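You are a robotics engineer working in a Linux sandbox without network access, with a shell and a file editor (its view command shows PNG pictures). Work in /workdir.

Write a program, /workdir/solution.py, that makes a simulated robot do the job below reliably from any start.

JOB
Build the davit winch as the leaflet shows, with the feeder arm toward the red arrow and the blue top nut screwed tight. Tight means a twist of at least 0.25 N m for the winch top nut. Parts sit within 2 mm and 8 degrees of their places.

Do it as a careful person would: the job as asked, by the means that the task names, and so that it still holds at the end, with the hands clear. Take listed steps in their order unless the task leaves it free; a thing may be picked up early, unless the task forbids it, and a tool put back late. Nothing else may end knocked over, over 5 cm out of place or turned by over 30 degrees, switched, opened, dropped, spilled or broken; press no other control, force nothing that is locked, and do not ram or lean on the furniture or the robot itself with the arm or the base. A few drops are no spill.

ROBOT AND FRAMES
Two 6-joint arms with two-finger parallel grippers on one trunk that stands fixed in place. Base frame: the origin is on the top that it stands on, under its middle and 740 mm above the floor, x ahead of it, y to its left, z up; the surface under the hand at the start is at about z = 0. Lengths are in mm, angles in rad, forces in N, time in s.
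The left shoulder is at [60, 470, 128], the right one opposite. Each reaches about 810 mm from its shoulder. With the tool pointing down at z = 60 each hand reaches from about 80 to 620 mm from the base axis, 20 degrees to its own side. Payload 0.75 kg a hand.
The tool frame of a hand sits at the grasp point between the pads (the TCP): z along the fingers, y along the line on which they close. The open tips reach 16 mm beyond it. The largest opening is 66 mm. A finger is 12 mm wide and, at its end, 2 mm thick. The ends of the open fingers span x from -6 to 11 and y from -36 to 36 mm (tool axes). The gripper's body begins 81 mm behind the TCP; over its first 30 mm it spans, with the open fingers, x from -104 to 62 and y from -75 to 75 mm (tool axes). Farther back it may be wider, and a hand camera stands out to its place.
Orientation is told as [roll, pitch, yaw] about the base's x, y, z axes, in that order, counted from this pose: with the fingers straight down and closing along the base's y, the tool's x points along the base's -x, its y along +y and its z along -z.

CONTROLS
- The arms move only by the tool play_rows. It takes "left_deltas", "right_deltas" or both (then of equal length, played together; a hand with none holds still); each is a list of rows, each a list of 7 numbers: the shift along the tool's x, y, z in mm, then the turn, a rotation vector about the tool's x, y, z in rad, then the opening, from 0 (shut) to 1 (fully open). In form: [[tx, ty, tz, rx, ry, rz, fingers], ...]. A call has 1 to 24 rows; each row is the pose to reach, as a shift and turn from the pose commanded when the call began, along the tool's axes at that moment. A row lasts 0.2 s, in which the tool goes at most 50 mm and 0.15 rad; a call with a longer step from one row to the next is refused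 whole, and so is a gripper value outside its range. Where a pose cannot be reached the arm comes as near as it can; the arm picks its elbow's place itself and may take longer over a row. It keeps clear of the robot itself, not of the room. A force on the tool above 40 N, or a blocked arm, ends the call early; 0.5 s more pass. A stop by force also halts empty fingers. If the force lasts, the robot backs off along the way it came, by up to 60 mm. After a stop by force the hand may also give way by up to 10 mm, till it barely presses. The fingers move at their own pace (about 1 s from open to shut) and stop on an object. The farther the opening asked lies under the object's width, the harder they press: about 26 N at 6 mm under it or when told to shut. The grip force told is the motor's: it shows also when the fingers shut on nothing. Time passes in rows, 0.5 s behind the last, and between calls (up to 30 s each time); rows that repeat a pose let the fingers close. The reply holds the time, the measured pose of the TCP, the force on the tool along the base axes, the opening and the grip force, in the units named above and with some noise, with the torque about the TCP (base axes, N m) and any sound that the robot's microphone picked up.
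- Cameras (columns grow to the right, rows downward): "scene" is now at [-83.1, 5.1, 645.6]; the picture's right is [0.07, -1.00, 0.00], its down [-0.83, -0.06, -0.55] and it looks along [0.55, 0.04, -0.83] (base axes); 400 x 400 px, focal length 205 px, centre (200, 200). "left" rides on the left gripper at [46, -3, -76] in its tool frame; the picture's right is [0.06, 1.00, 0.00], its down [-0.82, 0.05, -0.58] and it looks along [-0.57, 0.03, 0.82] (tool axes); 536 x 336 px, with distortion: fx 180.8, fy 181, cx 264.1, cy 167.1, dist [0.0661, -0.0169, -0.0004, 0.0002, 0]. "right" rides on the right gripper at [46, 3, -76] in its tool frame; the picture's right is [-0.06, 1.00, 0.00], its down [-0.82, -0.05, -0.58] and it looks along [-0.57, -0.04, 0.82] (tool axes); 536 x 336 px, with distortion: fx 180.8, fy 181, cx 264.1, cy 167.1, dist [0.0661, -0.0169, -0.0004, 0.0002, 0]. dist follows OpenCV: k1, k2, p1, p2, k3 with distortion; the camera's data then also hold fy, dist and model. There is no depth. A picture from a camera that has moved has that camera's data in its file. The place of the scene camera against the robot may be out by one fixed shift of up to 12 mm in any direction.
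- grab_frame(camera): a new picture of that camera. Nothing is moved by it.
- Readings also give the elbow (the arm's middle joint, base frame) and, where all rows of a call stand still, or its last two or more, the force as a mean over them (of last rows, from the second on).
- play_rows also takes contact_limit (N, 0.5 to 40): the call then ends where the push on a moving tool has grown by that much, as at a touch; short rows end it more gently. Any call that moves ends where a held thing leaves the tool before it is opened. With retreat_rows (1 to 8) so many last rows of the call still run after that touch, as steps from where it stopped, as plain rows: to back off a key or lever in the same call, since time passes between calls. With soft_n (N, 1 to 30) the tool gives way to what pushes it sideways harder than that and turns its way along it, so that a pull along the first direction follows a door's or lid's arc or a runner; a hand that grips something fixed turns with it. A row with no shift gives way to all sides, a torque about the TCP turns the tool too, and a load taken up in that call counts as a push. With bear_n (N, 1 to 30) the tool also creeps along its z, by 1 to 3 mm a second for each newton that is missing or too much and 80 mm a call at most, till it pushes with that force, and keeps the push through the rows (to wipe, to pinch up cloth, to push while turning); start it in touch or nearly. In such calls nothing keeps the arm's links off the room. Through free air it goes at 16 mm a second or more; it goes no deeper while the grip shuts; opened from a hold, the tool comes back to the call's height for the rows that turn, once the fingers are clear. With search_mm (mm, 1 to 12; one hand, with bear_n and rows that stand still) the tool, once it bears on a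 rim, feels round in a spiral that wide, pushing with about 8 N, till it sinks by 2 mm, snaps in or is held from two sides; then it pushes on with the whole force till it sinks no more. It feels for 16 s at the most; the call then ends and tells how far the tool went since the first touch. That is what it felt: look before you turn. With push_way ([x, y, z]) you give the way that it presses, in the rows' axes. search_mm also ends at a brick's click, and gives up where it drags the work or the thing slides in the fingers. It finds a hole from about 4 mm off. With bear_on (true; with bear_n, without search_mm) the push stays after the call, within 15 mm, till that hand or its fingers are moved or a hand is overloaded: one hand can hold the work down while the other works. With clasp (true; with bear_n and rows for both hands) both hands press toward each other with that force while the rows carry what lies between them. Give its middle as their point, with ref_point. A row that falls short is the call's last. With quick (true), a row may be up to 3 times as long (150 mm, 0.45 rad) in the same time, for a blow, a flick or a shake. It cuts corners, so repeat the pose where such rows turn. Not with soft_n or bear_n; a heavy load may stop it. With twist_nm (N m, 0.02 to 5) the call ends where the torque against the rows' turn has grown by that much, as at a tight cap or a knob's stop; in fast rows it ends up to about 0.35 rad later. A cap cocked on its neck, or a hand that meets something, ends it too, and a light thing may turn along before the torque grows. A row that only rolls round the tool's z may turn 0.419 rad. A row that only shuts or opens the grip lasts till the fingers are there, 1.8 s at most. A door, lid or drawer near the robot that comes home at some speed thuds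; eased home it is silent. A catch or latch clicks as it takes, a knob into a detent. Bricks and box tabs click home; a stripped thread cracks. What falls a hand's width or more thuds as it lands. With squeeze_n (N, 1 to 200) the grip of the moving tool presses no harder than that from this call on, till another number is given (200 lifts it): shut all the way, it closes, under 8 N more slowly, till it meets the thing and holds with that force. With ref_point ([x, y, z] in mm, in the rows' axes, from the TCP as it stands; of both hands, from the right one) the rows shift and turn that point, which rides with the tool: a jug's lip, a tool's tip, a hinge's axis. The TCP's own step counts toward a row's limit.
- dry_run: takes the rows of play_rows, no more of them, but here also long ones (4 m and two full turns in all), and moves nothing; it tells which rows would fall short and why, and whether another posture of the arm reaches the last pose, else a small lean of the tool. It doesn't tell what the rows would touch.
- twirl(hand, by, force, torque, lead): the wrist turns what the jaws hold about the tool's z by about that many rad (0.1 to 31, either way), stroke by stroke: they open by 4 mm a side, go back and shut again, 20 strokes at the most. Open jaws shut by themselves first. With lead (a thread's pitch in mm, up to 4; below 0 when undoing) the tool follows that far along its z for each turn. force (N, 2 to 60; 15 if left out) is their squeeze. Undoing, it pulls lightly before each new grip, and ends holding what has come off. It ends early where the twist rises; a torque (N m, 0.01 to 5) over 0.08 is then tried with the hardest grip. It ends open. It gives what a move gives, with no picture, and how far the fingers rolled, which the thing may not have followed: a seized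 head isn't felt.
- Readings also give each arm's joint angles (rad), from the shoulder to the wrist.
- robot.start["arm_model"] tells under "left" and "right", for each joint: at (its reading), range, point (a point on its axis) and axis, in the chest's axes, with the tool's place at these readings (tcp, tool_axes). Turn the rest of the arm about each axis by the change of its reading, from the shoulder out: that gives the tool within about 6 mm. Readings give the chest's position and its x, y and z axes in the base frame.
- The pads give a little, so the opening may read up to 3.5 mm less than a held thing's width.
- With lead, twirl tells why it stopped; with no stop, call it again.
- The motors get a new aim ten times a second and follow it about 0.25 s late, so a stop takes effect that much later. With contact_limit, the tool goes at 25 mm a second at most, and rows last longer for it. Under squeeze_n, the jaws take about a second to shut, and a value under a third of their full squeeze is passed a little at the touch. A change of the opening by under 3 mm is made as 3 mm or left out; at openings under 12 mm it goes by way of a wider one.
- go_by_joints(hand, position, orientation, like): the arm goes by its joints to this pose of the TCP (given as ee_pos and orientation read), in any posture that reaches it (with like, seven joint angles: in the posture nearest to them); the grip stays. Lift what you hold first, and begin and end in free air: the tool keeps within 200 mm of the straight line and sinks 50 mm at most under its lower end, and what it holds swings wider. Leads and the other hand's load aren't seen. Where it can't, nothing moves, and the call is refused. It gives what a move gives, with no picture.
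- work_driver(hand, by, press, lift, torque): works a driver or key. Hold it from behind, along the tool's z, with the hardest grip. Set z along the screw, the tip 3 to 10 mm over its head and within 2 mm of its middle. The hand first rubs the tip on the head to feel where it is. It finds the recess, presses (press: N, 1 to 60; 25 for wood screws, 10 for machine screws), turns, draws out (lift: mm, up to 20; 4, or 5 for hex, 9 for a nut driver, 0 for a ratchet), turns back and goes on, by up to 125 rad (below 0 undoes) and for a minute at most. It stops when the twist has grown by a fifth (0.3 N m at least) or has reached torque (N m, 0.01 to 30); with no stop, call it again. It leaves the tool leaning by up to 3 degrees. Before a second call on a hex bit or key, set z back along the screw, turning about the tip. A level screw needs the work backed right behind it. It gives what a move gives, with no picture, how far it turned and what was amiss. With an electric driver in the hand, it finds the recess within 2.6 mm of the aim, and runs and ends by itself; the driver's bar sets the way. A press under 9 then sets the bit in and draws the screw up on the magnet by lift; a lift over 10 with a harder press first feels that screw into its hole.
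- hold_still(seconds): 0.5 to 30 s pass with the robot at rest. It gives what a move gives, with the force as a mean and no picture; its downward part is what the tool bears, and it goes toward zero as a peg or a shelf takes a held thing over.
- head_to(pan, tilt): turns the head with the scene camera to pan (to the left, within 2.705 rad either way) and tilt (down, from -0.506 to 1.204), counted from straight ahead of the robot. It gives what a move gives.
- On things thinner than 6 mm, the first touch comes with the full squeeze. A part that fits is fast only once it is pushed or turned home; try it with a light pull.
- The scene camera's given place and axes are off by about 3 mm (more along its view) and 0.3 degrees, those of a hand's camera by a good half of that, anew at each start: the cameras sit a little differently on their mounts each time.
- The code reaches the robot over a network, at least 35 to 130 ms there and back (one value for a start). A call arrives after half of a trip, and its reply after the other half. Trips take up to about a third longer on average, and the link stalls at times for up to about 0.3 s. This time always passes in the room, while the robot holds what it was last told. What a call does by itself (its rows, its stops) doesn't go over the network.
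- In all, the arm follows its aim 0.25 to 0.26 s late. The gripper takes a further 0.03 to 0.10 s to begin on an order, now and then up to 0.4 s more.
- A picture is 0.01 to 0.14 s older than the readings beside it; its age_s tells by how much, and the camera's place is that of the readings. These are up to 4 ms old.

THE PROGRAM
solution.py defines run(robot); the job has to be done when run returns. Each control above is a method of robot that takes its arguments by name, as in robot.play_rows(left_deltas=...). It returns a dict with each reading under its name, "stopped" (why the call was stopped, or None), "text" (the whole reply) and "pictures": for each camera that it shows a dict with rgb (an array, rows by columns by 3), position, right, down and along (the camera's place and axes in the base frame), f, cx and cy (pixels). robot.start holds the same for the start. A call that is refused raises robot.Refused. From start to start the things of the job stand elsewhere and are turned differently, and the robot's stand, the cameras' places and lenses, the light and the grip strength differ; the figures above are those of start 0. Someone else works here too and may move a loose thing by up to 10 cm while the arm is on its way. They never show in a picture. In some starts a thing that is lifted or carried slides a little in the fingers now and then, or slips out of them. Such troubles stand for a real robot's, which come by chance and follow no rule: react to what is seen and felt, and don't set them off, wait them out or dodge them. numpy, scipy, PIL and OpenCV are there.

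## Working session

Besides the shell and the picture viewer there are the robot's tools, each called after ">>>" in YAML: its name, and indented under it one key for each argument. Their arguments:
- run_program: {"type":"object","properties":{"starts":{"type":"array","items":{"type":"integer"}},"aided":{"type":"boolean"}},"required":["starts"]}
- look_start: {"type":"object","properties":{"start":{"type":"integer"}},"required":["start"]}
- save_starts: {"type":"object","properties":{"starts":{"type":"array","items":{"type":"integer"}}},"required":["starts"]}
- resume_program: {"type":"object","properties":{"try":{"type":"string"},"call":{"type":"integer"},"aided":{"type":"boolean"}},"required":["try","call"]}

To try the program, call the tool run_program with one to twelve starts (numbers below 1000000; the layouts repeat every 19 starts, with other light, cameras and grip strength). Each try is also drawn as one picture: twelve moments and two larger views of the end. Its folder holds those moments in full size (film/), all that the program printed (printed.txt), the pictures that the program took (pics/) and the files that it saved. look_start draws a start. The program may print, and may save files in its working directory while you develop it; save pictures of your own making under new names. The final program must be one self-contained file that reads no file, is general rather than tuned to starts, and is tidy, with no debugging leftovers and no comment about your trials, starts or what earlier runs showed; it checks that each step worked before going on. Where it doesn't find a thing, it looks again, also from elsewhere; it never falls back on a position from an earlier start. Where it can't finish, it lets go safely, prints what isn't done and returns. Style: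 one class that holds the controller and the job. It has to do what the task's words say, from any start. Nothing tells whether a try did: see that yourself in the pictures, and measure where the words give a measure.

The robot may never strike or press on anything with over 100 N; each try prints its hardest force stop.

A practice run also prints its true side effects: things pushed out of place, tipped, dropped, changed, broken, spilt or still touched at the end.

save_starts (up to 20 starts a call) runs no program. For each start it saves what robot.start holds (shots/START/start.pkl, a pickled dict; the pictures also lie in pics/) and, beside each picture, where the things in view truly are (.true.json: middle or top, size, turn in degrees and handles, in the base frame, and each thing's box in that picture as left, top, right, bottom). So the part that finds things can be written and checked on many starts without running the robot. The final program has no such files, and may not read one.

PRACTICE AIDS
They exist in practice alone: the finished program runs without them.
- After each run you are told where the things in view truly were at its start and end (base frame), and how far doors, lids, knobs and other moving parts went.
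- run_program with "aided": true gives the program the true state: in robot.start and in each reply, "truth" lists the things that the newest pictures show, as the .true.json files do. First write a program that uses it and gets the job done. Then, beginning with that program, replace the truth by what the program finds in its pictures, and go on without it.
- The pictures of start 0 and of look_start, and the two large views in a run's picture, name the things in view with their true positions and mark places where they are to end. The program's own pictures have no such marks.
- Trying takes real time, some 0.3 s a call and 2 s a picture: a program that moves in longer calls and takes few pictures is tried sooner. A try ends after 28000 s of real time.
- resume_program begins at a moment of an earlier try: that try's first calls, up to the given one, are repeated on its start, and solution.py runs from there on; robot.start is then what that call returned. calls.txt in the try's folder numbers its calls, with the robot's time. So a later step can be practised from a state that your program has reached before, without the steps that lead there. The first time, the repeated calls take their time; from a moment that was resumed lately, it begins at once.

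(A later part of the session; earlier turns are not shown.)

View /workdir/runs/050_start174/film.png

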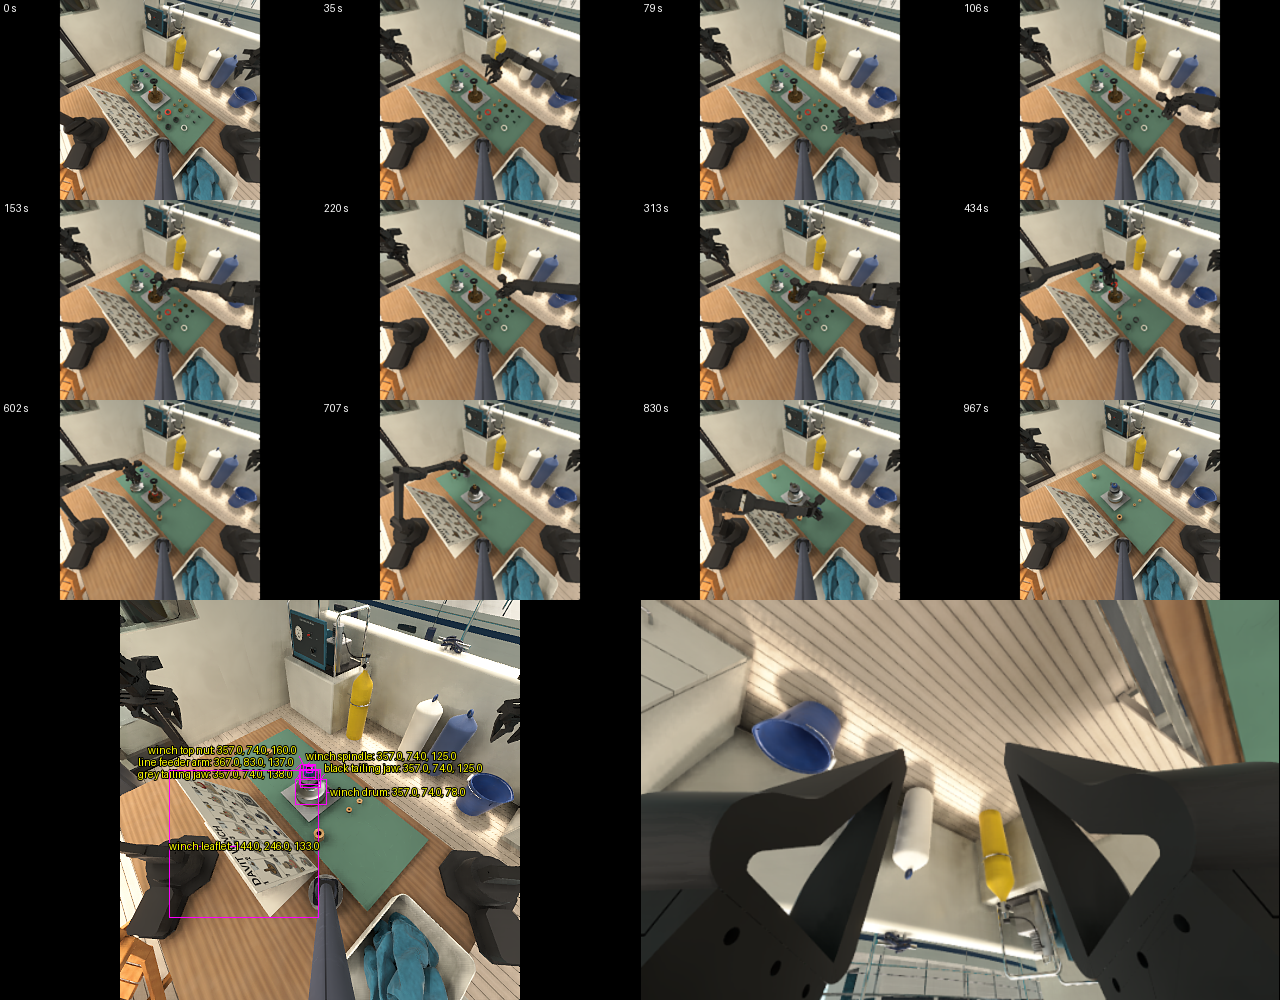

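View /tmp/m1.png

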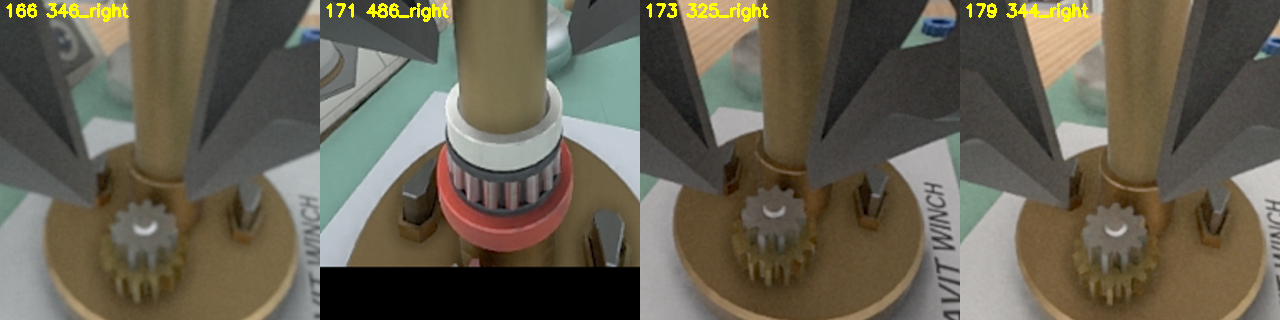

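>>> run_program:
  starts: [181,183,188,189,156,157,177,182,184,194,195]

```text
start 181: the simulator could not run this start; take another

start 183: the program ran to its end; ended at 916 s after 794 calls; force stops 0; side effects: none; picture: runs/051_start183/film.png
truly, at the start (base frame, mm): gear axle middle [339.0, -120.0, 25.0], turned 45.0 degrees; large winch gear middle [297.0, -163.0, 14.0], turned 45.0 degrees; gear axle middle [297.0, -78.0, 25.0], turned 45.0 degrees; large winch gear middle [255.0, -120.0, 14.0], turned 45.0 degrees; small winch gear middle [209.0, -166.0, 14.0], turned 45.0 degrees; thrust ring middle [233.0, -28.0, 13.0], turned 45.0 degrees; roller bearing middle [177.0, -85.0, 17.0], turned 45.0 degrees; bearing spacer middle [124.0, -138.0, 14.0], turned 45.0 degrees; roller bearing middle [124.0, -32.0, 17.0], turned 45.0 degrees; winch drum middle [453.0, 240.0, 49.0], turned 45.0 degrees; black tailing jaw middle [544.0, 106.0, 16.0], turned 45.0 degrees; grey tailing jaw middle [619.0, 180.0, 16.0], turned 45.0 degrees; line feeder arm middle [590.0, 300.0, 30.0], turned 45.0 degrees; winch spindle middle [182.0, 30.0, 58.0], turned 45.0 degrees; winch top nut middle [679.0, 240.0, 16.0], turned 45.0 degrees; winch leaflet middle [210.0, 311.0, 133.0], turned 46.0 degrees
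truly, at the end (base frame, mm): winch drum middle [357.0, 74.0, 78.0], turned 22.0 degrees; black tailing jaw middle [357.0, 74.0, 125.0], turned 29.0 degrees; grey tailing jaw middle [357.0, 74.0, 138.0], turned 9.0 degrees; line feeder arm middle [367.0, 84.0, 137.0], turned 42.0 degrees; winch spindle middle [357.0, 74.0, 125.0], turned 70.0 degrees; winch top nut middle [357.0, 74.0, 160.0], turned -54.0 degrees; winch leaflet middle [210.0, 311.0, 133.0], turned 46.0 degrees
The winch is built, and its top nut is tight at 0.39 N m.

start 188: the program ran to its end; ended at 1511 s after 618 calls; force stops 0; side effects: none; picture: runs/051_start188/film.png
truly, at the start (base frame, mm): gear axle middle [339.0, -120.0, 25.0], turned 45.0 degrees; large winch gear middle [297.0, -163.0, 14.0], turned 45.0 degrees; gear axle middle [297.0, -78.0, 25.0], turned 45.0 degrees; large winch gear middle [255.0, -120.0, 14.0], turned 45.0 degrees; small winch gear middle [209.0, -166.0, 14.0], turned 45.0 degrees; thrust ring middle [233.0, -28.0, 13.0], turned 45.0 degrees; roller bearing middle [177.0, -85.0, 17.0], turned 45.0 degrees; bearing spacer middle [124.0, -138.0, 14.0], turned 45.0 degrees; roller bearing middle [124.0, -32.0, 17.0], turned 45.0 degrees; winch drum middle [453.0, 240.0, 49.0], turned 45.0 degrees; black tailing jaw middle [544.0, 106.0, 16.0], turned 45.0 degrees; grey tailing jaw middle [619.0, 180.0, 16.0], turned 45.0 degrees; line feeder arm middle [590.0, 300.0, 30.0], turned 45.0 degrees; winch spindle middle [182.0, 30.0, 58.0], turned 45.0 degrees; winch top nut middle [679.0, 240.0, 16.0], turned 45.0 degrees; winch pedestal middle [357.0, 74.0, 85.0], turned 45.0 degrees
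truly, at the end (base frame, mm): large winch gear middle [297.0, -163.0, 14.0], turned 45.0 degrees; large winch gear middle [255.0, -120.0, 14.0], turned 45.0 degrees; small winch gear middle [209.0, -166.0, 14.0], turned 45.0 degrees; thrust ring middle [233.0, -28.0, 13.0], turned 45.0 degrees; roller bearing middle [177.0, -85.0, 17.0], turned 45.0 degrees; bearing spacer middle [124.0, -138.0, 14.0], turned 45.0 degrees; roller bearing middle [124.0, -32.0, 17.0], turned 45.0 degrees; winch drum middle [453.0, 240.0, 49.0], turned 45.0 degrees; black tailing jaw middle [544.0, 106.0, 16.0], turned 45.0 degrees; grey tailing jaw middle [619.0, 180.0, 16.0], turned 45.0 degrees; line feeder arm middle [590.0, 300.0, 30.0], turned 45.0 degrees; winch spindle middle [182.0, 30.0, 58.0], turned 45.0 degrees; winch top nut middle [679.0, 240.0, 16.0], turned 45.0 degrees; winch leaflet middle [203.0, 287.0, 133.0], turned 40.0 degrees
truly, parts that move: blue mailer front wall turns from 90 (shut) to 0 (open) degrees: 0 at the start, 0 to 0 on the way, 0 at the end
pawl: it is not where it was
pawl: it is not where it was
pawl: it is not where it was
pawl: it is not where it was
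pawl: it is not where it was
pawl: it is not where it was
pawl: it is not where it was
pawl: it is not where it was
Stopped (it could not be fitted). Not done: fit the pawl, fit the axle, fit the axle, fit the large gear, fit the large gear, fit the small gear, fit the small gear, fit the thrust ring, fit the bearing, fit the spacer, fit the bearing, fit the drum, fit the black jaw, fit the grey jaw, fit the feeder arm, fit the spindle, fit the top nut, tighten the top nut.

start 189: the program ran to its end; ended at 929 s after 751 calls; force stops 0; side effects: none; picture: runs/051_start189/film.png
truly, at the start (base frame, mm): gear axle middle [339.0, -120.0, 25.0], turned 45.0 degrees; large winch gear middle [297.0, -163.0, 14.0], turned 45.0 degrees; gear axle middle [297.0, -78.0, 25.0], turned 45.0 degrees; large winch gear middle [255.0, -120.0, 14.0], turned 45.0 degrees; small winch gear middle [209.0, -166.0, 14.0], turned 45.0 degrees; thrust ring middle [233.0, -28.0, 13.0], turned 45.0 degrees; roller bearing middle [177.0, -85.0, 17.0], turned 45.0 degrees; bearing spacer middle [124.0, -138.0, 14.0], turned 45.0 degrees; roller bearing middle [124.0, -32.0, 17.0], turned 45.0 degrees; winch drum middle [453.0, 240.0, 49.0], turned 45.0 degrees; black tailing jaw middle [544.0, 106.0, 16.0], turned 45.0 degrees; grey tailing jaw middle [619.0, 180.0, 16.0], turned 45.0 degrees; line feeder arm middle [590.0, 300.0, 30.0], turned 45.0 degrees; winch spindle middle [182.0, 30.0, 58.0], turned 45.0 degrees; winch top nut middle [679.0, 240.0, 16.0], turned 45.0 degrees; winch pedestal middle [357.0, 74.0, 85.0], turned 45.0 degrees
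truly, at the end (base frame, mm): winch drum middle [357.0, 75.0, 78.0], turned 20.0 degrees; black tailing jaw middle [357.0, 74.0, 125.0], turned 19.0 degrees; grey tailing jaw middle [357.0, 75.0, 138.0], turned 29.0 degrees; line feeder arm middle [367.0, 84.0, 137.0], turned 43.0 degrees; winch spindle middle [357.0, 75.0, 125.0], turned 61.0 degrees; winch top nut middle [357.0, 74.0, 160.0], turned -39.0 degrees; winch leaflet middle [166.0, 257.0, 133.0], turned 43.0 degrees
The winch is built, and its top nut is tight at 0.40 N m.

start 156: the program ran to its end; ended at 865 s after 740 calls; force stops 0; side effects: none; picture: runs/051_start156/film.png
truly, at the start (base frame, mm): gear axle middle [339.0, -120.0, 25.0], turned 45.0 degrees; large winch gear middle [297.0, -163.0, 14.0], turned 45.0 degrees; small winch gear middle [251.0, -209.0, 14.0], turned 45.0 degrees; gear axle middle [297.0, -78.0, 25.0], turned 45.0 degrees; large winch gear middle [255.0, -120.0, 14.0], turned 45.0 degrees; small winch gear middle [209.0, -166.0, 14.0], turned 45.0 degrees; thrust ring middle [233.0, -28.0, 13.0], turned 45.0 degrees; roller bearing middle [177.0, -85.0, 17.0], turned 45.0 degrees; bearing spacer middle [124.0, -138.0, 14.0], turned 45.0 degrees; roller bearing middle [124.0, -32.0, 17.0], turned 45.0 degrees; winch drum middle [453.0, 240.0, 49.0], turned 45.0 degrees; black tailing jaw middle [544.0, 106.0, 16.0], turned 45.0 degrees; grey tailing jaw middle [619.0, 180.0, 16.0], turned 45.0 degrees; line feeder arm middle [590.0, 300.0, 30.0], turned 45.0 degrees; winch spindle middle [182.0, 30.0, 58.0], turned 45.0 degrees; winch top nut middle [679.0, 240.0, 16.0], turned 45.0 degrees
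truly, at the end (base frame, mm): winch drum middle [358.0, 74.0, 78.0], turned 20.0 degrees; black tailing jaw middle [357.0, 74.0, 125.0], turned 29.0 degrees; grey tailing jaw middle [357.0, 74.0, 138.0], turned 10.0 degrees; line feeder arm middle [367.0, 84.0, 137.0], turned 43.0 degrees; winch spindle middle [357.0, 74.0, 125.0], turned 70.0 degrees; winch top nut middle [357.0, 74.0, 160.0], turned -22.0 degrees; winch leaflet middle [195.0, 279.0, 133.0], turned 39.0 degrees
The winch is built, and its top nut is tight at 0.35 N m.

start 157: the program ran to its end; ended at 891 s after 775 calls; force stops 0; side effects: none; picture: runs/051_start157/film.png
truly, at the start (base frame, mm): gear axle middle [339.0, -120.0, 25.0], turned 45.0 degrees; large winch gear middle [297.0, -163.0, 14.0], turned 45.0 degrees; small winch gear middle [251.0, -209.0, 14.0], turned 45.0 degrees; gear axle middle [297.0, -78.0, 25.0], turned 45.0 degrees; large winch gear middle [255.0, -120.0, 14.0], turned 45.0 degrees; small winch gear middle [209.0, -166.0, 14.0], turned 45.0 degrees; thrust ring middle [233.0, -28.0, 13.0], turned 45.0 degrees; roller bearing middle [177.0, -85.0, 17.0], turned 45.0 degrees; bearing spacer middle [124.0, -138.0, 14.0], turned 45.0 degrees; roller bearing middle [124.0, -32.0, 17.0], turned 45.0 degrees; winch drum middle [453.0, 240.0, 49.0], turned 45.0 degrees; black tailing jaw middle [544.0, 106.0, 16.0], turned 45.0 degrees; grey tailing jaw middle [619.0, 180.0, 16.0], turned 45.0 degrees; line feeder arm middle [590.0, 300.0, 30.0], turned 45.0 degrees; winch spindle middle [182.0, 30.0, 58.0], turned 45.0 degrees; winch top nut middle [679.0, 240.0, 16.0], turned 45.0 degrees
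truly, at the end (base frame, mm): winch drum middle [358.0, 74.0, 78.0], turned 20.0 degrees; black tailing jaw middle [358.0, 74.0, 125.0], turned 19.0 degrees; grey tailing jaw middle [358.0, 74.0, 138.0], turned 9.0 degrees; line feeder arm middle [368.0, 84.0, 137.0], turned 44.0 degrees; winch spindle middle [357.0, 75.0, 125.0], turned 71.0 degrees; winch top nut middle [357.0, 74.0, 160.0], turned -28.0 degrees; winch leaflet middle [169.0, 272.0, 133.0], turned 41.0 degrees
The winch is built, and its top nut is tight at 0.44 N m.

start 177: the program ran to its end; ended at 966 s after 762 calls; force stops 0; side effects: none; picture: runs/051_start177/film.png
truly, at the start (base frame, mm): gear axle middle [339.0, -120.0, 25.0], turned 45.0 degrees; large winch gear middle [297.0, -163.0, 14.0], turned 45.0 degrees; gear axle middle [297.0, -78.0, 25.0], turned 45.0 degrees; large winch gear middle [255.0, -120.0, 14.0], turned 45.0 degrees; thrust ring middle [233.0, -28.0, 13.0], turned 45.0 degrees; roller bearing middle [177.0, -85.0, 17.0], turned 45.0 degrees; bearing spacer middle [124.0, -138.0, 14.0], turned 45.0 degrees; roller bearing middle [124.0, -32.0, 17.0], turned 45.0 degrees; winch drum middle [453.0, 240.0, 49.0], turned 45.0 degrees; black tailing jaw middle [544.0, 106.0, 16.0], turned 45.0 degrees; grey tailing jaw middle [619.0, 180.0, 16.0], turned 45.0 degrees; line feeder arm middle [590.0, 300.0, 30.0], turned 45.0 degrees; winch spindle middle [182.0, 30.0, 58.0], turned 45.0 degrees; winch top nut middle [679.0, 240.0, 16.0], turned 45.0 degrees; winch pedestal middle [357.0, 74.0, 85.0], turned 45.0 degrees; winch leaflet middle [153.0, 252.0, 133.0], turned 47.0 degrees
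truly, at the end (base frame, mm): winch drum middle [357.0, 74.0, 78.0], turned 23.0 degrees; black tailing jaw middle [357.0, 74.0, 125.0], turned 30.0 degrees; grey tailing jaw middle [357.0, 74.0, 138.0], turned 11.0 degrees; line feeder arm middle [367.0, 84.0, 137.0], turned 44.0 degrees; winch spindle middle [357.0, 74.0, 125.0], turned 60.0 degrees; winch top nut middle [357.0, 74.0, 160.0], turned -86.0 degrees; winch leaflet middle [153.0, 252.0, 133.0], turned 47.0 degrees
The winch is built, and its top nut is tight at 0.41 N m.

start 182: the program ran to its end; ended at 926 s after 719 calls; force stops 0; side effects: none; picture: runs/051_start182/film.png
truly, at the start (base frame, mm): gear axle middle [339.0, -120.0, 25.0], turned 45.0 degrees; large winch gear middle [297.0, -163.0, 14.0], turned 45.0 degrees; gear axle middle [297.0, -78.0, 25.0], turned 45.0 degrees; large winch gear middle [255.0, -120.0, 14.0], turned 45.0 degrees; thrust ring middle [233.0, -28.0, 13.0], turned 45.0 degrees; roller bearing middle [177.0, -85.0, 17.0], turned 45.0 degrees; bearing spacer middle [124.0, -138.0, 14.0], turned 45.0 degrees; roller bearing middle [124.0, -32.0, 17.0], turned 45.0 degrees; winch drum middle [453.0, 240.0, 49.0], turned 45.0 degrees; black tailing jaw middle [544.0, 106.0, 16.0], turned 45.0 degrees; grey tailing jaw middle [619.0, 180.0, 16.0], turned 45.0 degrees; line feeder arm middle [590.0, 300.0, 30.0], turned 45.0 degrees; winch spindle middle [182.0, 30.0, 58.0], turned 45.0 degrees; winch top nut middle [679.0, 240.0, 16.0], turned 45.0 degrees; winch pedestal middle [357.0, 74.0, 85.0], turned 45.0 degrees; winch leaflet middle [150.0, 246.0, 133.0], turned 47.0 degrees
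truly, at the end (base frame, mm): winch drum middle [358.0, 75.0, 78.0], turned 20.0 degrees; black tailing jaw middle [358.0, 74.0, 125.0], turned 20.0 degrees; grey tailing jaw middle [357.0, 74.0, 138.0], turned 30.0 degrees; line feeder arm middle [367.0, 84.0, 137.0], turned 44.0 degrees; winch spindle middle [357.0, 75.0, 125.0], turned 61.0 degrees; winch top nut middle [357.0, 74.0, 160.0], turned -27.0 degrees; winch leaflet middle [150.0, 246.0, 133.0], turned 47.0 degrees
The winch is built, and its top nut is tight at 0.43 N m.

start 184: the program ran to its end; ended at 898 s after 752 calls; force stops 0; side effects: none; picture: runs/051_start184/film.png
truly, at the start (base frame, mm): gear axle middle [339.0, -120.0, 25.0], turned 45.0 degrees; large winch gear middle [297.0, -163.0, 14.0], turned 45.0 degrees; small winch gear middle [251.0, -209.0, 14.0], turned 45.0 degrees; gear axle middle [297.0, -78.0, 25.0], turned 45.0 degrees; large winch gear middle [255.0, -120.0, 14.0], turned 45.0 degrees; small winch gear middle [209.0, -166.0, 14.0], turned 45.0 degrees; thrust ring middle [233.0, -28.0, 13.0], turned 45.0 degrees; roller bearing middle [177.0, -85.0, 17.0], turned 45.0 degrees; bearing spacer middle [124.0, -138.0, 14.0], turned 45.0 degrees; roller bearing middle [124.0, -32.0, 17.0], turned 45.0 degrees; winch drum middle [453.0, 240.0, 49.0], turned 45.0 degrees; black tailing jaw middle [544.0, 106.0, 16.0], turned 45.0 degrees; grey tailing jaw middle [619.0, 180.0, 16.0], turned 45.0 degrees; line feeder arm middle [590.0, 300.0, 30.0], turned 45.0 degrees; winch spindle middle [182.0, 30.0, 58.0], turned 45.0 degrees; winch top nut middle [679.0, 240.0, 16.0], turned 45.0 degrees
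truly, at the end (base frame, mm): winch drum middle [357.0, 74.0, 78.0], turned 20.0 degrees; black tailing jaw middle [357.0, 74.0, 125.0], turned 30.0 degrees; grey tailing jaw middle [357.0, 74.0, 138.0], turned 20.0 degrees; line feeder arm middle [367.0, 84.0, 137.0], turned 44.0 degrees; winch spindle middle [357.0, 74.0, 125.0], turned 61.0 degrees; winch top nut middle [357.0, 74.0, 160.0], turned 0.0 degrees; winch leaflet middle [178.0, 251.0, 133.0], turned 43.0 degrees
The winch is built, and its top nut is tight at 0.45 N m.

start 194: the simulator could not run this start; take another

start 195: the simulator could not run this start; take another
```

```bash
cd /workdir; cat dev/replay.py; cat dev/z35.py dev/z36.py; ls runs/051_start188/pics/*.png | wc -l; ls runs/051_start188/pics/*.png | xargs -n1 basename | sort -n | head -60 | tr '\n' ' '
```

```text
# replay.py run lastpic : feeds the recorded pictures of a run to the present program
import sys,os,glob,json,pickle,shutil
run_name,last=sys.argv[1],int(sys.argv[2])
CFG='draw=1,calls=5000'
exec(open('/workdir/dev/built.py').read()); exec(open('/workdir/dev/harness.py').read())
fs=sorted(glob.glob(f'/workdir/runs/{run_name}/pics/*.png'),key=lambda f:int(os.path.basename(f).split('_')[0]))
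def load(f):
    j=json.load(open(f[:-3]+'json')); j['rgb']=cv2.imread(f)[...,::-1].copy(); j['n'],j['cam']=os.path.basename(f)[:-4].split('_'); j['n']=int(j['n']); return j
pics=[load(f) for f in fs if int(os.path.basename(f).split('_')[0])<=last]
class Robot:
    Refused=KeyError
    def __init__(s):
        s.start=pickle.load(open('/workdir/shots/%s/start.pkl'%run_name.split('start')[1],'rb')); s.rep=dict(s.start,stopped=None,text='')
        s.queue=[p for p in pics if p['n']>0]
    def setpose(s,h,M):
        s.rep[h+'_ee_pos']=M[:3,3].tolist(); s.rep[h+'_orientation']=Rotation.from_matrix(M[:3,:3]@POINTING_DOWN).as_euler('xyz').tolist()
    def grab_frame(s,camera):
        p=s.queue.pop(0); assert p['cam']==camera,(p['n'],camera); P.n=p['n']-1
        if camera!='scene':
            a=[a for a in W.arms if a.name==camera][0]; d=norm((camera_pose(p)@inverse(a.given)-a.read)[:3,3])
            if d>1: log('DIVERGED',p['n'],d); s.setpose(camera,camera_pose(p)@inverse(a.given)); W.reply=dict(s.rep); W.read(a)
        return dict(s.rep,pictures={camera:p})
    def go_by_joints(s,**k): return dict(s.rep)
    def play_rows(s,**k):
        a=[a for a in W.arms if a.name+'_deltas' in k][0]; row=k[a.name+'_deltas'][-1]; M=a.command@from_vector(np.array(row[:6]))
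        if s.queue and s.queue[0]['cam']==a.name:
            N=camera_pose(s.queue[0])@inverse(a.given)
            if norm((N-M)[:3,3])<25: M=N
            elif norm((M-a.command)[:3,3])<.01: M=a.read
            else: q=joints_for(a,M); M=forward(a,q+lag_at(a,q,np.sign(q-a.q)))[0]
        else: q=joints_for(a,M); M=forward(a,q+lag_at(a,q,np.sign(q-a.q)))[0]
        s.setpose(a.name,M); s.rep[a.name+'_finger_gap']=row[6]*66 or (a.gap if a.held else W.width-1.5); return dict(s.rep)
class Rep(Dev):
    def pick(s,leg): s.width=leg.hold.width; super().pick(leg)
out=f'/workdir/runs/rep_{run_name}'; shutil.rmtree(out,ignore_errors=True); os.makedirs(out); os.chdir(out)
P=Proxy(Robot()); W=Rep(P)
try: W.build()
except (IndexError,AssertionError) as e: print('ended',P.n,repr(e))
flush()
from off import *
import json,os
# list pictures with camera place and where they look
r=sys.argv[1]; a,b=int(sys.argv[2]),int(sys.argv[3])
for f in sorted(glob.glob(f'/workdir/runs/{r}/pics/*.json'),key=lambda f:int(os.path.basename(f).split('_')[0])):
    n=int(os.path.basename(f).split('_')[0])
    if a<=n<=b:
        j=json.load(open(f)); print(n,os.path.basename(f).split('_')[1][0],np.round(j['position']).astype(int).tolist(),end='; ')
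import sys,glob,cv2,numpy as np,os
ims=[]
for spec in sys.argv[1:]:
    run,ns=spec.split(':')
    for n in ns.split(','):
        f=glob.glob('/workdir/runs/%s/pics/%03d_*.png'%(run,int(n)))[0]
        im=cv2.imread(f)[::-1,::-1]; im=(255*(im/255.)**.75).astype(np.uint8); im=cv2.resize(im,(402,252),interpolation=cv2.INTER_AREA).copy()
        cv2.putText(im,run[9:]+' '+os.path.basename(f)[:-4],(3,14),0,.5,(0,255,255),2); ims.append(im)
while len(ims)%4: ims.append(0*ims[0])
cv2.imwrite('/tmp/m1.png',np.vstack([np.hstack(ims[i:i+4]) for i in range(0,len(ims),4)]))
293
000_left.png 000_right.png 000_scene.png 006_scene.png 007_left.png 009_left.png 012_left.png 014_left.png 015_right.png 020_right.png 022_right.png 025_right.png 026_left.png 027_right.png 029_right.png 032_right.png 036_left.png 039_left.png 042_left.png 044_left.png 047_left.png 050_left.png 052_left.png 056_left.png 059_left.png 061_left.png 064_left.png 068_right.png 070_right.png 072_right.png 074_right.png 078_right.png 080_right.png 083_right.png 085_right.png 087_right.png 089_right.png 093_right.png 095_right.png 099_right.png 102_right.png 104_left.png 105_right.png 107_right.png 110_right.png 112_right.png 115_right.png 117_right.png 120_right.png 122_right.png 125_right.png 127_right.png 131_left.png 133_left.png 136_left.png 138_left.png 140_left.png 143_left.png 145_left.png 147_left.png 
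```

>>> save_starts:
  starts: [188]

```text
shots/188: start.pkl, pics/000_scene.true.json, pics/000_right.true.json, pics/000_left.true.json
```

View /workdir/runs/051_start188/film.png

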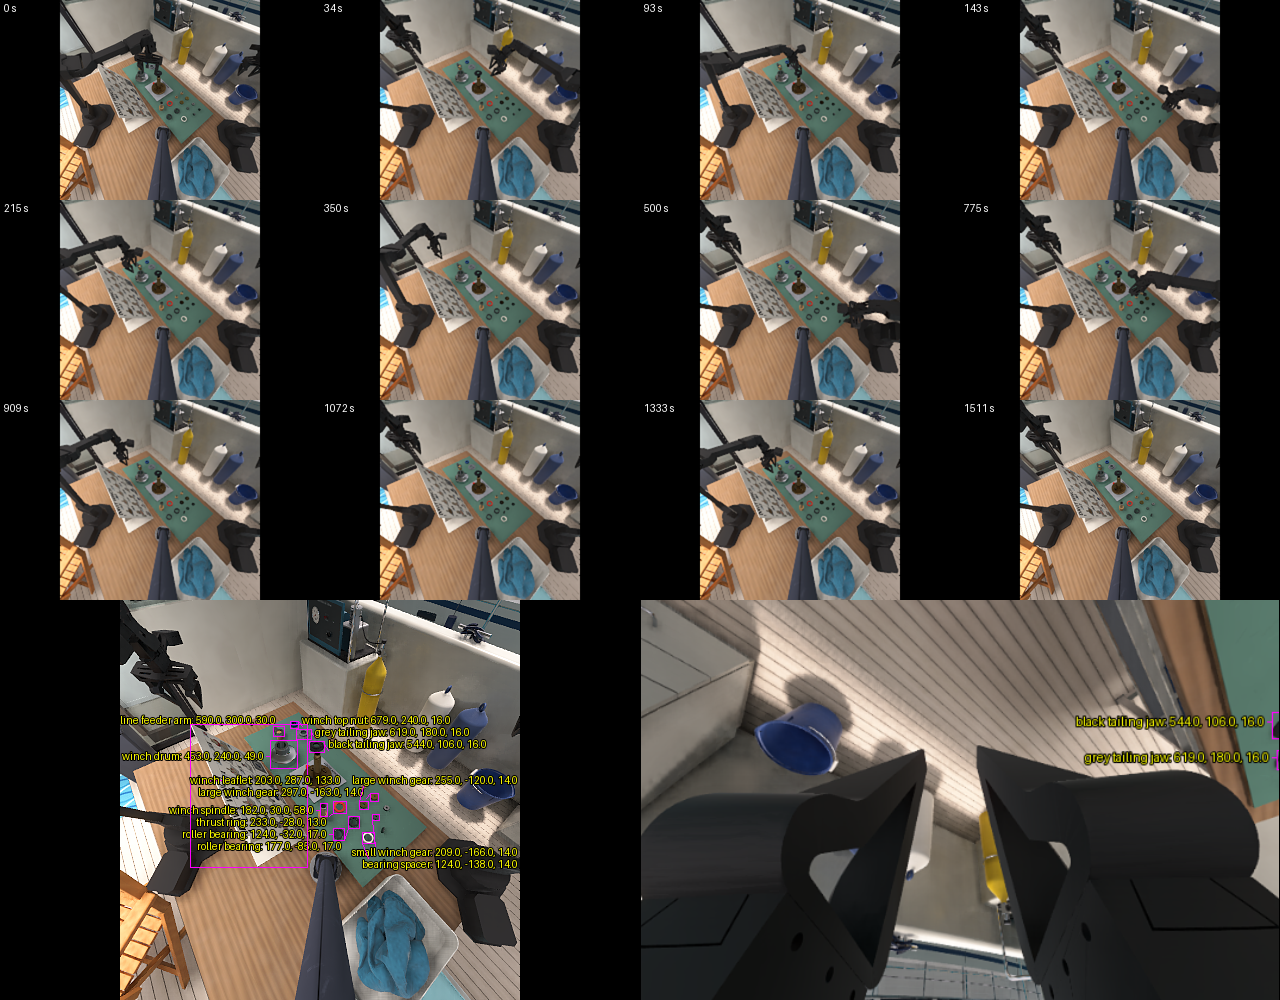

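```bash
cd /workdir; timeout 400 python3 dev/replay.py 051_start188 130; cat runs/rep_051_start188/log.txt | cut -c1-190 | head -120
```

```text
ended 41 AssertionError((42, 'right'))
   1    0    regain left [0. 0. 0.] 
   2    0    travel left [390. 480. 300.] miss [-0.1 -0.   0.1]
   3    0    regain right [0. 0. 0.] 
   4    0    travel right [ 390. -480.  300.] miss [-0.1 -0.3  0.1]
   6    0 DIVERGED 7 7.055281361695726
   8    0    travel left [355. 103. 229.] miss [ 0.2  1.5 -4.7]
   9    0    left ped 0.88/270 odd 2.4 d [15.6  9.7 -5.2]
  10    0    travel left [343.  83. 229.] miss [-0.7 -1.  -2.6]
  12    0    left ped 0.84/256 odd 2.4 d [-0.8  1.6  1.4]
  13    0    travel left [379. 103. 229.] miss [ 0.1  1.2 -1.5]
  14    0    left ped 0.84/230 odd 2.5 d [ 0.2 -1.3  0.6]
  14    0 CAL left [-22.   1.   8.  79.  19.  -3.  -2.   3.   4.  -1.   0.] [14.6  2.1 -0.8] ped [366.7  82.5] 44.8 leaflet [203. 291.]
  14    0 DIVERGED 15 3.1971834975651916
  16    0    travel left [390. 480. 300.] miss [-0.7 -0.  -0.4]
  17    0    travel right [344.  33. 222.] miss [-0.2  1.1 -5.4]
  20    0    right ped 0.85/208 odd 1.4 d [ 7.3 11.6  1. ]
  21    0    travel right [292.  49. 210.] miss [ 0.9  0.1 -3.4]
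  22    0    right ped 0.80/223 odd 1.3 d [-0.9  0.7 -0.6]
  23    0    travel right [387.   3. 210.] miss [ 1.7  0.3 -2.7]
  25    0    right ped 0.83/252 odd 1.5 d [-0.5 -1.1  0.7]
  25    0 CAL right [ -2.  -0.   2.  16. -21. -44.  -0.   1.   4.   1.   0.] [7.  7.4 0.6] ped [366.7  82.5] 44.8 leaflet [203. 291.]
  25    0 DIVERGED 26 1.280545470037887
  28    0    travel right [ 215. -132.  164.] miss [ 2.3 -1.2 -1.5]
  29    0    right ped 0.85/112 odd 1.3 d [-1.4 -0.4 -0.6]
  30    0    travel right [ 194. -291.  164.] miss [ 2.5 -0.1 -0.3]
  32    0    right ped 0.76/234 odd 1.4 d [-1.   0.7  0.8]
  33    0    travel right [ 390. -480.  300.] miss [-0.1 -0.4 -0.2]
  34    0    travel left [574. 273. 164.] miss [-2.3 -0.8 -1. ]
  36    0    left ped 0.73/33 odd 1.6 d [ 1.8 -0.6 -0.7]
  37    0    travel left [404.  -9. 159.] miss [-4.5  1.  -0.8]
  39    0    left ped none 1.00
  39    0    found  top nut [687.4 248.6   9. ] 14.4 1.77
  39    0    found  spacer [ 132.5 -129.5    9. ] 0.0 1.70
  39    0    found  thrust ring [242.7 -19.8   9. ] 0.0 1.60
  39    0    found  black jaw [553.6 115.4   9. ] 0.0 1.50
  39    0    found  bearing [185.9 -76.6   9. ] -0.0 1.56
  39    0    found  grey jaw [628.2 188.6   9. ] -0.0 1.44
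  39    0    found  pawl [ 217.5 -242.2    9. ] 43.8 1.60
  39    0    found  small gear [ 257.9 -202.2    9. ] 12.4 1.56
  39    0    found  large gear [ 262.3 -113.     9. ] -0.2 1.50
  39    0    found  bearing [133.  -23.2   9. ] -0.0 1.45
  39    0    found  large gear [ 304.6 -155.6    9. ] -0.2 1.48
  39    0    found  pawl [ 175.9 -200.     9. ] 43.5 1.57
  39    0    found  axle [306.2 -69.8   9. ] -0.0 1.60
  39    0    found  drum [462.8 248.7   9. ] -0.0 1.35
  39    0    found  axle [ 347.3 -113.6    9. ] 0.0 1.48
  39    0    found  feeder arm [589.9 297.6  38.2] 45.4 1.22
  39    0    found  small gear [ 217.5 -158.1    9. ] 12.0 1.30
  39    0    found  spindle [191.3  39.    9. ] 0.0 1.24
  39    0 SNAP 00
  39    0 PLAN pawl right cost 5.0 link 201 tilt 36.0 yaw 30.0 31.3 from [ 176. -200.] to [341. 108.  36.] 0.2s
  40    0    travel left [390. 480. 300.] miss [-0.1  0.2  0.1]
  41    0    travel right [ 170. -205.   85.] miss [ 0.  -0.  -0.3]
```

```bash
cd /workdir/dev; python3 z35.py 051_start188 25 330; echo; head -c 1500 ../runs/051_start188/calls.txt; python3 z36.py 051_start188:29,32,36,39,93,95,99,102,107,110,112,115
```

```text
25 r [390, -86, 248]; 26 l [319, 472, 369]; 27 r [390, -86, 248]; 29 r [244, -194, 229]; 32 r [151, -348, 230]; 36 l [551, 330, 230]; 39 l [346, 44, 216]; 42 l [405, 351, 232]; 44 l [275, 233, 231]; 47 l [489, 284, 232]; 50 l [172, -1, 229]; 52 l [299, 169, 231]; 56 l [531, 277, 217]; 59 l [428, 158, 194]; 61 l [158, 103, 233]; 64 l [183, -38, 237]; 68 r [95, -251, 120]; 70 r [94, -250, 88]; 72 r [94, -250, 75]; 74 r [95, -249, 70]; 78 r [95, -248, 84]; 80 r [256, 57, 128]; 83 r [254, 55, 114]; 85 r [255, 55, 108]; 87 r [255, 55, 105]; 89 r [256, 56, 103]; 93 r [257, 57, 97]; 95 r [257, 56, 98]; 99 r [256, 56, 124]; 102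 r [175, -300, 156]; 104 l [313, 471, 370]; 105 r [176, -300, 188]; 107 r [100, -282, 231]; 110 r [116, -272, 231]; 112 r [163, -203, 232]; 115 r [231, -127, 231]; 117 r [149, -348, 231]; 120 r [246, -33, 231]; 122 r [266, -118, 231]; 125 r [311, -122, 231]; 127 r [340, -40, 230]; 131 l [219, 171, 232]; 133 l [410, 107, 213]; 136 l [408, 330, 231]; 138 l [488, 282, 231]; 140 l [465, 406, 231]; 143 l [550, 331, 230]; 145 l [491, 255, 231]; 147 l [525, 480, 232]; 150 l [529, 276, 217]; 154 r [207, -246, 120]; 157 l [315, 469, 367]; 158 r [206, -247, 152]; 161 r [150, -348, 231]; 163 r [114, -141, 231]; 166 r [73, -201, 231]; 168 r [190, -194, 230]; 170 r [265, -117, 229]; 173 r [246, -35, 230]; 176 r [341, -40, 231]; 178 r [140, -167, 212]; 181 r [416, -73, 214]; 184 l [216, 171, 234]; 186 l [406, 331, 233]; 189 l [470, 168, 215]; 191 l [419, 219, 232]; 193 l [465, 406, 231]; 195 l [551, 332, 231]; 198 l [525, 478, 230]; 200 l [530, 275, 217]; 201 l [530, 275, 217]; 202 r [320, -483, 367]; 204 l [261, 11, 188]; 207 l [511, 215, 188]; 209 l [198, -36, 175]; 214 r [206, -292, 87]; 216 l [313, 470, 369]; 217 r [206, -292, 118]; 219 r [150, -348, 232]; 221 r [114, -140, 231]; 223 r [73, -202, 230]; 226 r [187, -58, 230]; 228 r [247, -34, 230]; 230 r [266, -116, 229]; 232 r [338, -42, 229]; 235 r [142, -166, 212]; 237 r [416, -70, 212]; 240 l [217, 170, 233]; 242 l [406, 333, 230]; 244 l [491, 255, 232]; 247 l [471, 166, 217]; 249 l [464, 406, 233]; 251 l [548, 331, 231]; 253 l [526, 477, 230]; 255 l [476, 413, 234]; 259 r [117, -310, 153]; 261 r [117, -309, 121]; 263 r [115, -311, 109]; 265 r [116, -310, 105]; 268 r [116, -310, 121]; 270 r [172, -200, 128]; 272 r [171, -202, 110]; 274 r [171, -201, 106]; 279 r [261, -132, 122]; 281 l [312, 469, 368]; 282 r [261, -131, 153]; 286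 r [114, -140, 231]; 288 r [102, -283, 232]; 290 r [73, -201, 232]; 292 r [187, -58, 231]; 295 r [150, -348, 231]; 297 r [266, -118, 229]; 299 r [247, -33, 231]; 302 r [341, -42, 230]; 305 r [140, -167, 214]; 307 r [417, -72, 212]; 310 l [217, 171, 233]; 312 l [408, 332, 231]; 314 l [420, 220, 232]; 317 l [551, 330, 232]; 319 l [525, 477, 231]; 321 l [536, 224, 216]; 323 l [405, 350, 234]; 324 l [404, 350, 234]; 325 r [320, -483, 368]; 327 l [260, 11, 182]; 329 l [510, 216, 186]; 
1 1.4 s go_by_joints
2 4.4 s play_rows
3 5.2 s go_by_joints
4 6.8 s play_rows
5 6.8 s grab_frame
6 7.5 s grab_frame
7 10.8 s play_rows
8 10.9 s grab_frame
9 14.0 s play_rows
10 14.1 s grab_frame
11 18.9 s play_rows
12 19.0 s grab_frame
13 19.1 s grab_frame
14 23.6 s play_rows
15 27.6 s play_rows
16 27.7 s grab_frame
17 30.4 s play_rows
18 30.4 s grab_frame
19 34.3 s play_rows
20 34.3 s grab_frame
21 34.4 s grab_frame
22 34.8 s grab_frame
23 37.4 s play_rows
24 37.5 s grab_frame
25 45.0 s play_rows
26 45.1 s grab_frame
27 51.0 s play_rows
28 54.6 s play_rows
29 54.7 s grab_frame
30 60.3 s play_rows
31 60.3 s grab_frame
32 65.6 s play_rows
33 65.6 s grab_frame
34 69.2 s play_rows
35 69.3 s grab_frame
36 72.8 s play_rows
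37 72.8 s grab_frame
38 78.8 s play_rows
39 78.9 s grab_frame
40 81.8 s play_rows
41 81.9 s grab_frame
42 87.7 s play_rows
43 88.4 s play_rows
44 88.5 s grab_frame
45 93.0 s play_rows
46 93.0 s grab_frame
47 96.8 s play_rows
48 96.9 s grab_frame
49 100.2 s play_rows
50 100.3 s grab_frame
51 105.2 s play_rows
52 108.6 s play_rows
53 108.7 s grab_frame
54 110.4 s play_rows
55 110.4 s grab_frame
56 111.8 s play_rows
57 111.9 s grab_frame
58 113.1 s play_rows
59 113.2 s grab_frame
60 114.6 s play_rows
61 116.0 s play_rows
62 116.0 s grab_frame
63 119.8 s play_rows
64 119.8 s grab_frame
65 121.2 s play_rows
66 121.3 s grab_frame
67 122.8 s play_rows
68 122.9 s grab_frame
69 123.9 s play_rows
70 124.1 s grab_frame
71 125.5 s play_rows
72 125.6 s grab_frame
73 131.4 s 
```

View /tmp/m1.png

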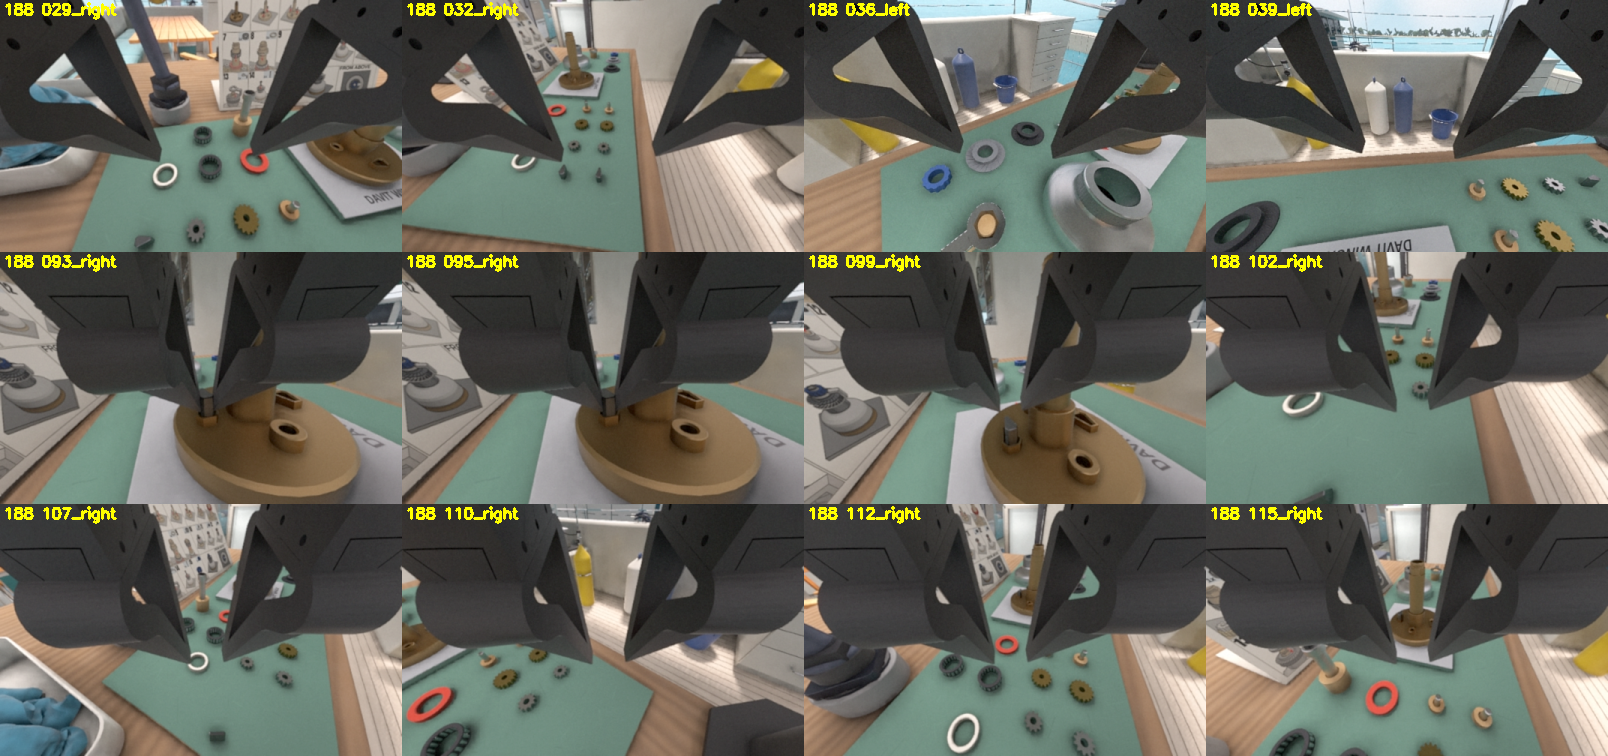

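```bash
cd /workdir/dev; python3 z36.py 051_start188:68,78,102,105,107,117,154,161,166,214,259,261,263,265,268,270,272,274,279,282; python3 z35.py 051_start188 330 700
```

```text
332 l [199, -35, 173]; 334 l [410, 62, 174]; 336 l [245, 163, 186]; 338 l [502, 431, 185]; 340 l [514, 293, 184]; 342 l [273, 162, 186]; 345 r [223, -341, 185]; 348 r [86, -257, 183]; 350 r [139, -166, 150]; 352 r [297, -266, 184]; 355 l [559, 259, 157]; 357 l [326, 208, 172]; 359 l [306, 232, 186]; 362 l [433, 365, 185]; 364 l [301, -22, 155]; 366 l [559, 380, 174]; 368 l [159, 27, 173]; 370 l [145, -88, 158]; 372 l [471, 168, 155]; 375 r [228, -59, 168]; 378 r [221, -98, 183]; 380 r [146, -317, 183]; 382 r [60, -221, 184]; 384 r [416, -71, 150]; 386 r [171, 82, 167]; 389 l [401, 31, 173]; 392 r [88, -110, 91]; 394 l [315, 470, 369]; 395 r [87, -111, 122]; 398 r [113, -140, 231]; 400 r [102, -284, 232]; 402 r [73, -200, 230]; 404 r [187, -58, 231]; 406 r [148, -347, 232]; 408 r [247, -35, 231]; 411 r [267, -117, 231]; 413 r [340, -42, 230]; 415 r [140, -167, 215]; 417 r [416, -71, 212]; 420 l [216, 170, 234]; 422 l [407, 331, 231]; 424 l [469, 166, 216]; 426 l [420, 221, 233]; 429 l [465, 405, 232]; 431 l [549, 331, 232]; 433 l [525, 478, 232]; 435 l [477, 414, 232]; 436 l [477, 414, 233]; 437 r [320, -483, 370]; 439 l [258, 12, 185]; 441 l [511, 215, 186]; 443 l [199, -34, 174]; 445 l [408, 64, 172]; 448 l [246, 163, 185]; 450 l [502, 433, 185]; 452 l [516, 290, 185]; 454 l [271, 161, 186]; 457 r [85, -258, 184]; 459 r [295, -265, 184]; 461 r [140, -167, 150]; 463 r [225, -340, 184]; 466 l [561, 259, 156]; 468 l [326, 210, 172]; 471 l [304, 231, 185]; 473 l [432, 366, 185]; 475 l [300, -22, 154]; 477 l [561, 381, 173]; 479 l [470, 167, 155]; 482 r [229, -60, 170]; 484 r [233, -179, 184]; 486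 r [221, -97, 183]; 488 r [146, -319, 183]; 490 r [60, -221, 182]; 492 r [171, 83, 170]; 496 l [399, 30, 174]; 500 r [269, -163, 89]; 502 l [313, 470, 368]; 503 r [269, -162, 119]; 506 r [114, -140, 229]; 508 r [101, -282, 232]; 510 r [48, -243, 214]; 512 r [187, -59, 230]; 514 r [150, -349, 230]; 517 r [248, -33, 231]; 519 r [267, -117, 231]; 521 r [339, -41, 229]; 523 r [141, -166, 213]; 525 r [416, -71, 213]; 528 l [217, 170, 233]; 530 l [407, 332, 232]; 532 l [471, 167, 217]; 534 l [420, 220, 234]; 536 l [463, 405, 231]; 539 l [550, 331, 231]; 541 l [526, 478, 233]; 543 l [531, 274, 217]; 546 r [99, -113, 124]; 548 r [160, -196, 154]; 550 r [172, -201, 122]; 552 r [172, -202, 108]; 554 r [171, -202, 106]; 557 r [171, -202, 120]; 559 r [203, -261, 138]; 561 r [202, -262, 119]; 563 r [201, -260, 113]; 568 r [298, -212, 122]; 570 l [313, 468, 369]; 571 r [299, -213, 152]; 573 r [103, -283, 232]; 575 r [114, -140, 229]; 578 r [186, -59, 230]; 580 r [149, -349, 232]; 582 r [165, -204, 230]; 584 r [266, -118, 230]; 586 r [247, -34, 231]; 589 r [341, -39, 230]; 591 r [140, -167, 212]; 593 r [417, -72, 213]; 596 l [218, 171, 233]; 598 l [469, 169, 226]; 601 l [406, 332, 234]; 603 l [419, 219, 232]; 605 l [465, 406, 232]; 607 l [549, 330, 233]; 609 l [524, 478, 232]; 611 l [531, 276, 217]; 614 r [202, -270, 154]; 616 r [199, -272, 122]; 618 r [198, -273, 109]; 620 r [198, -272, 106]; 623 r [198, -271, 121]; 625 r [152, -252, 132]; 627 r [150, -253, 112]; 629 r [150, -252, 106]; 634 r [244, -191, 124]; 636 l [313, 470, 368]; 637 r [244, -191, 154]; 639 r [102, -283, 232]; 642 r [114, -140, 231]; 644 r [164, -205, 231]; 646 r [150, -346, 233]; 648 r [230, -126, 230]; 650 r [248, -34, 231]; 652 r [117, -273, 232]; 654 r [266, -117, 229]; 656 r [141, -167, 213]; 658 r [340, -41,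 231]; 660 r [416, -71, 212]; 663 l [216, 170, 232]; 665 l [408, 330, 231]; 668 l [420, 220, 233]; 670 l [550, 330, 232]; 672 l [525, 478, 232]; 674 l [535, 226, 217]; 676 l [406, 350, 232]; 
```

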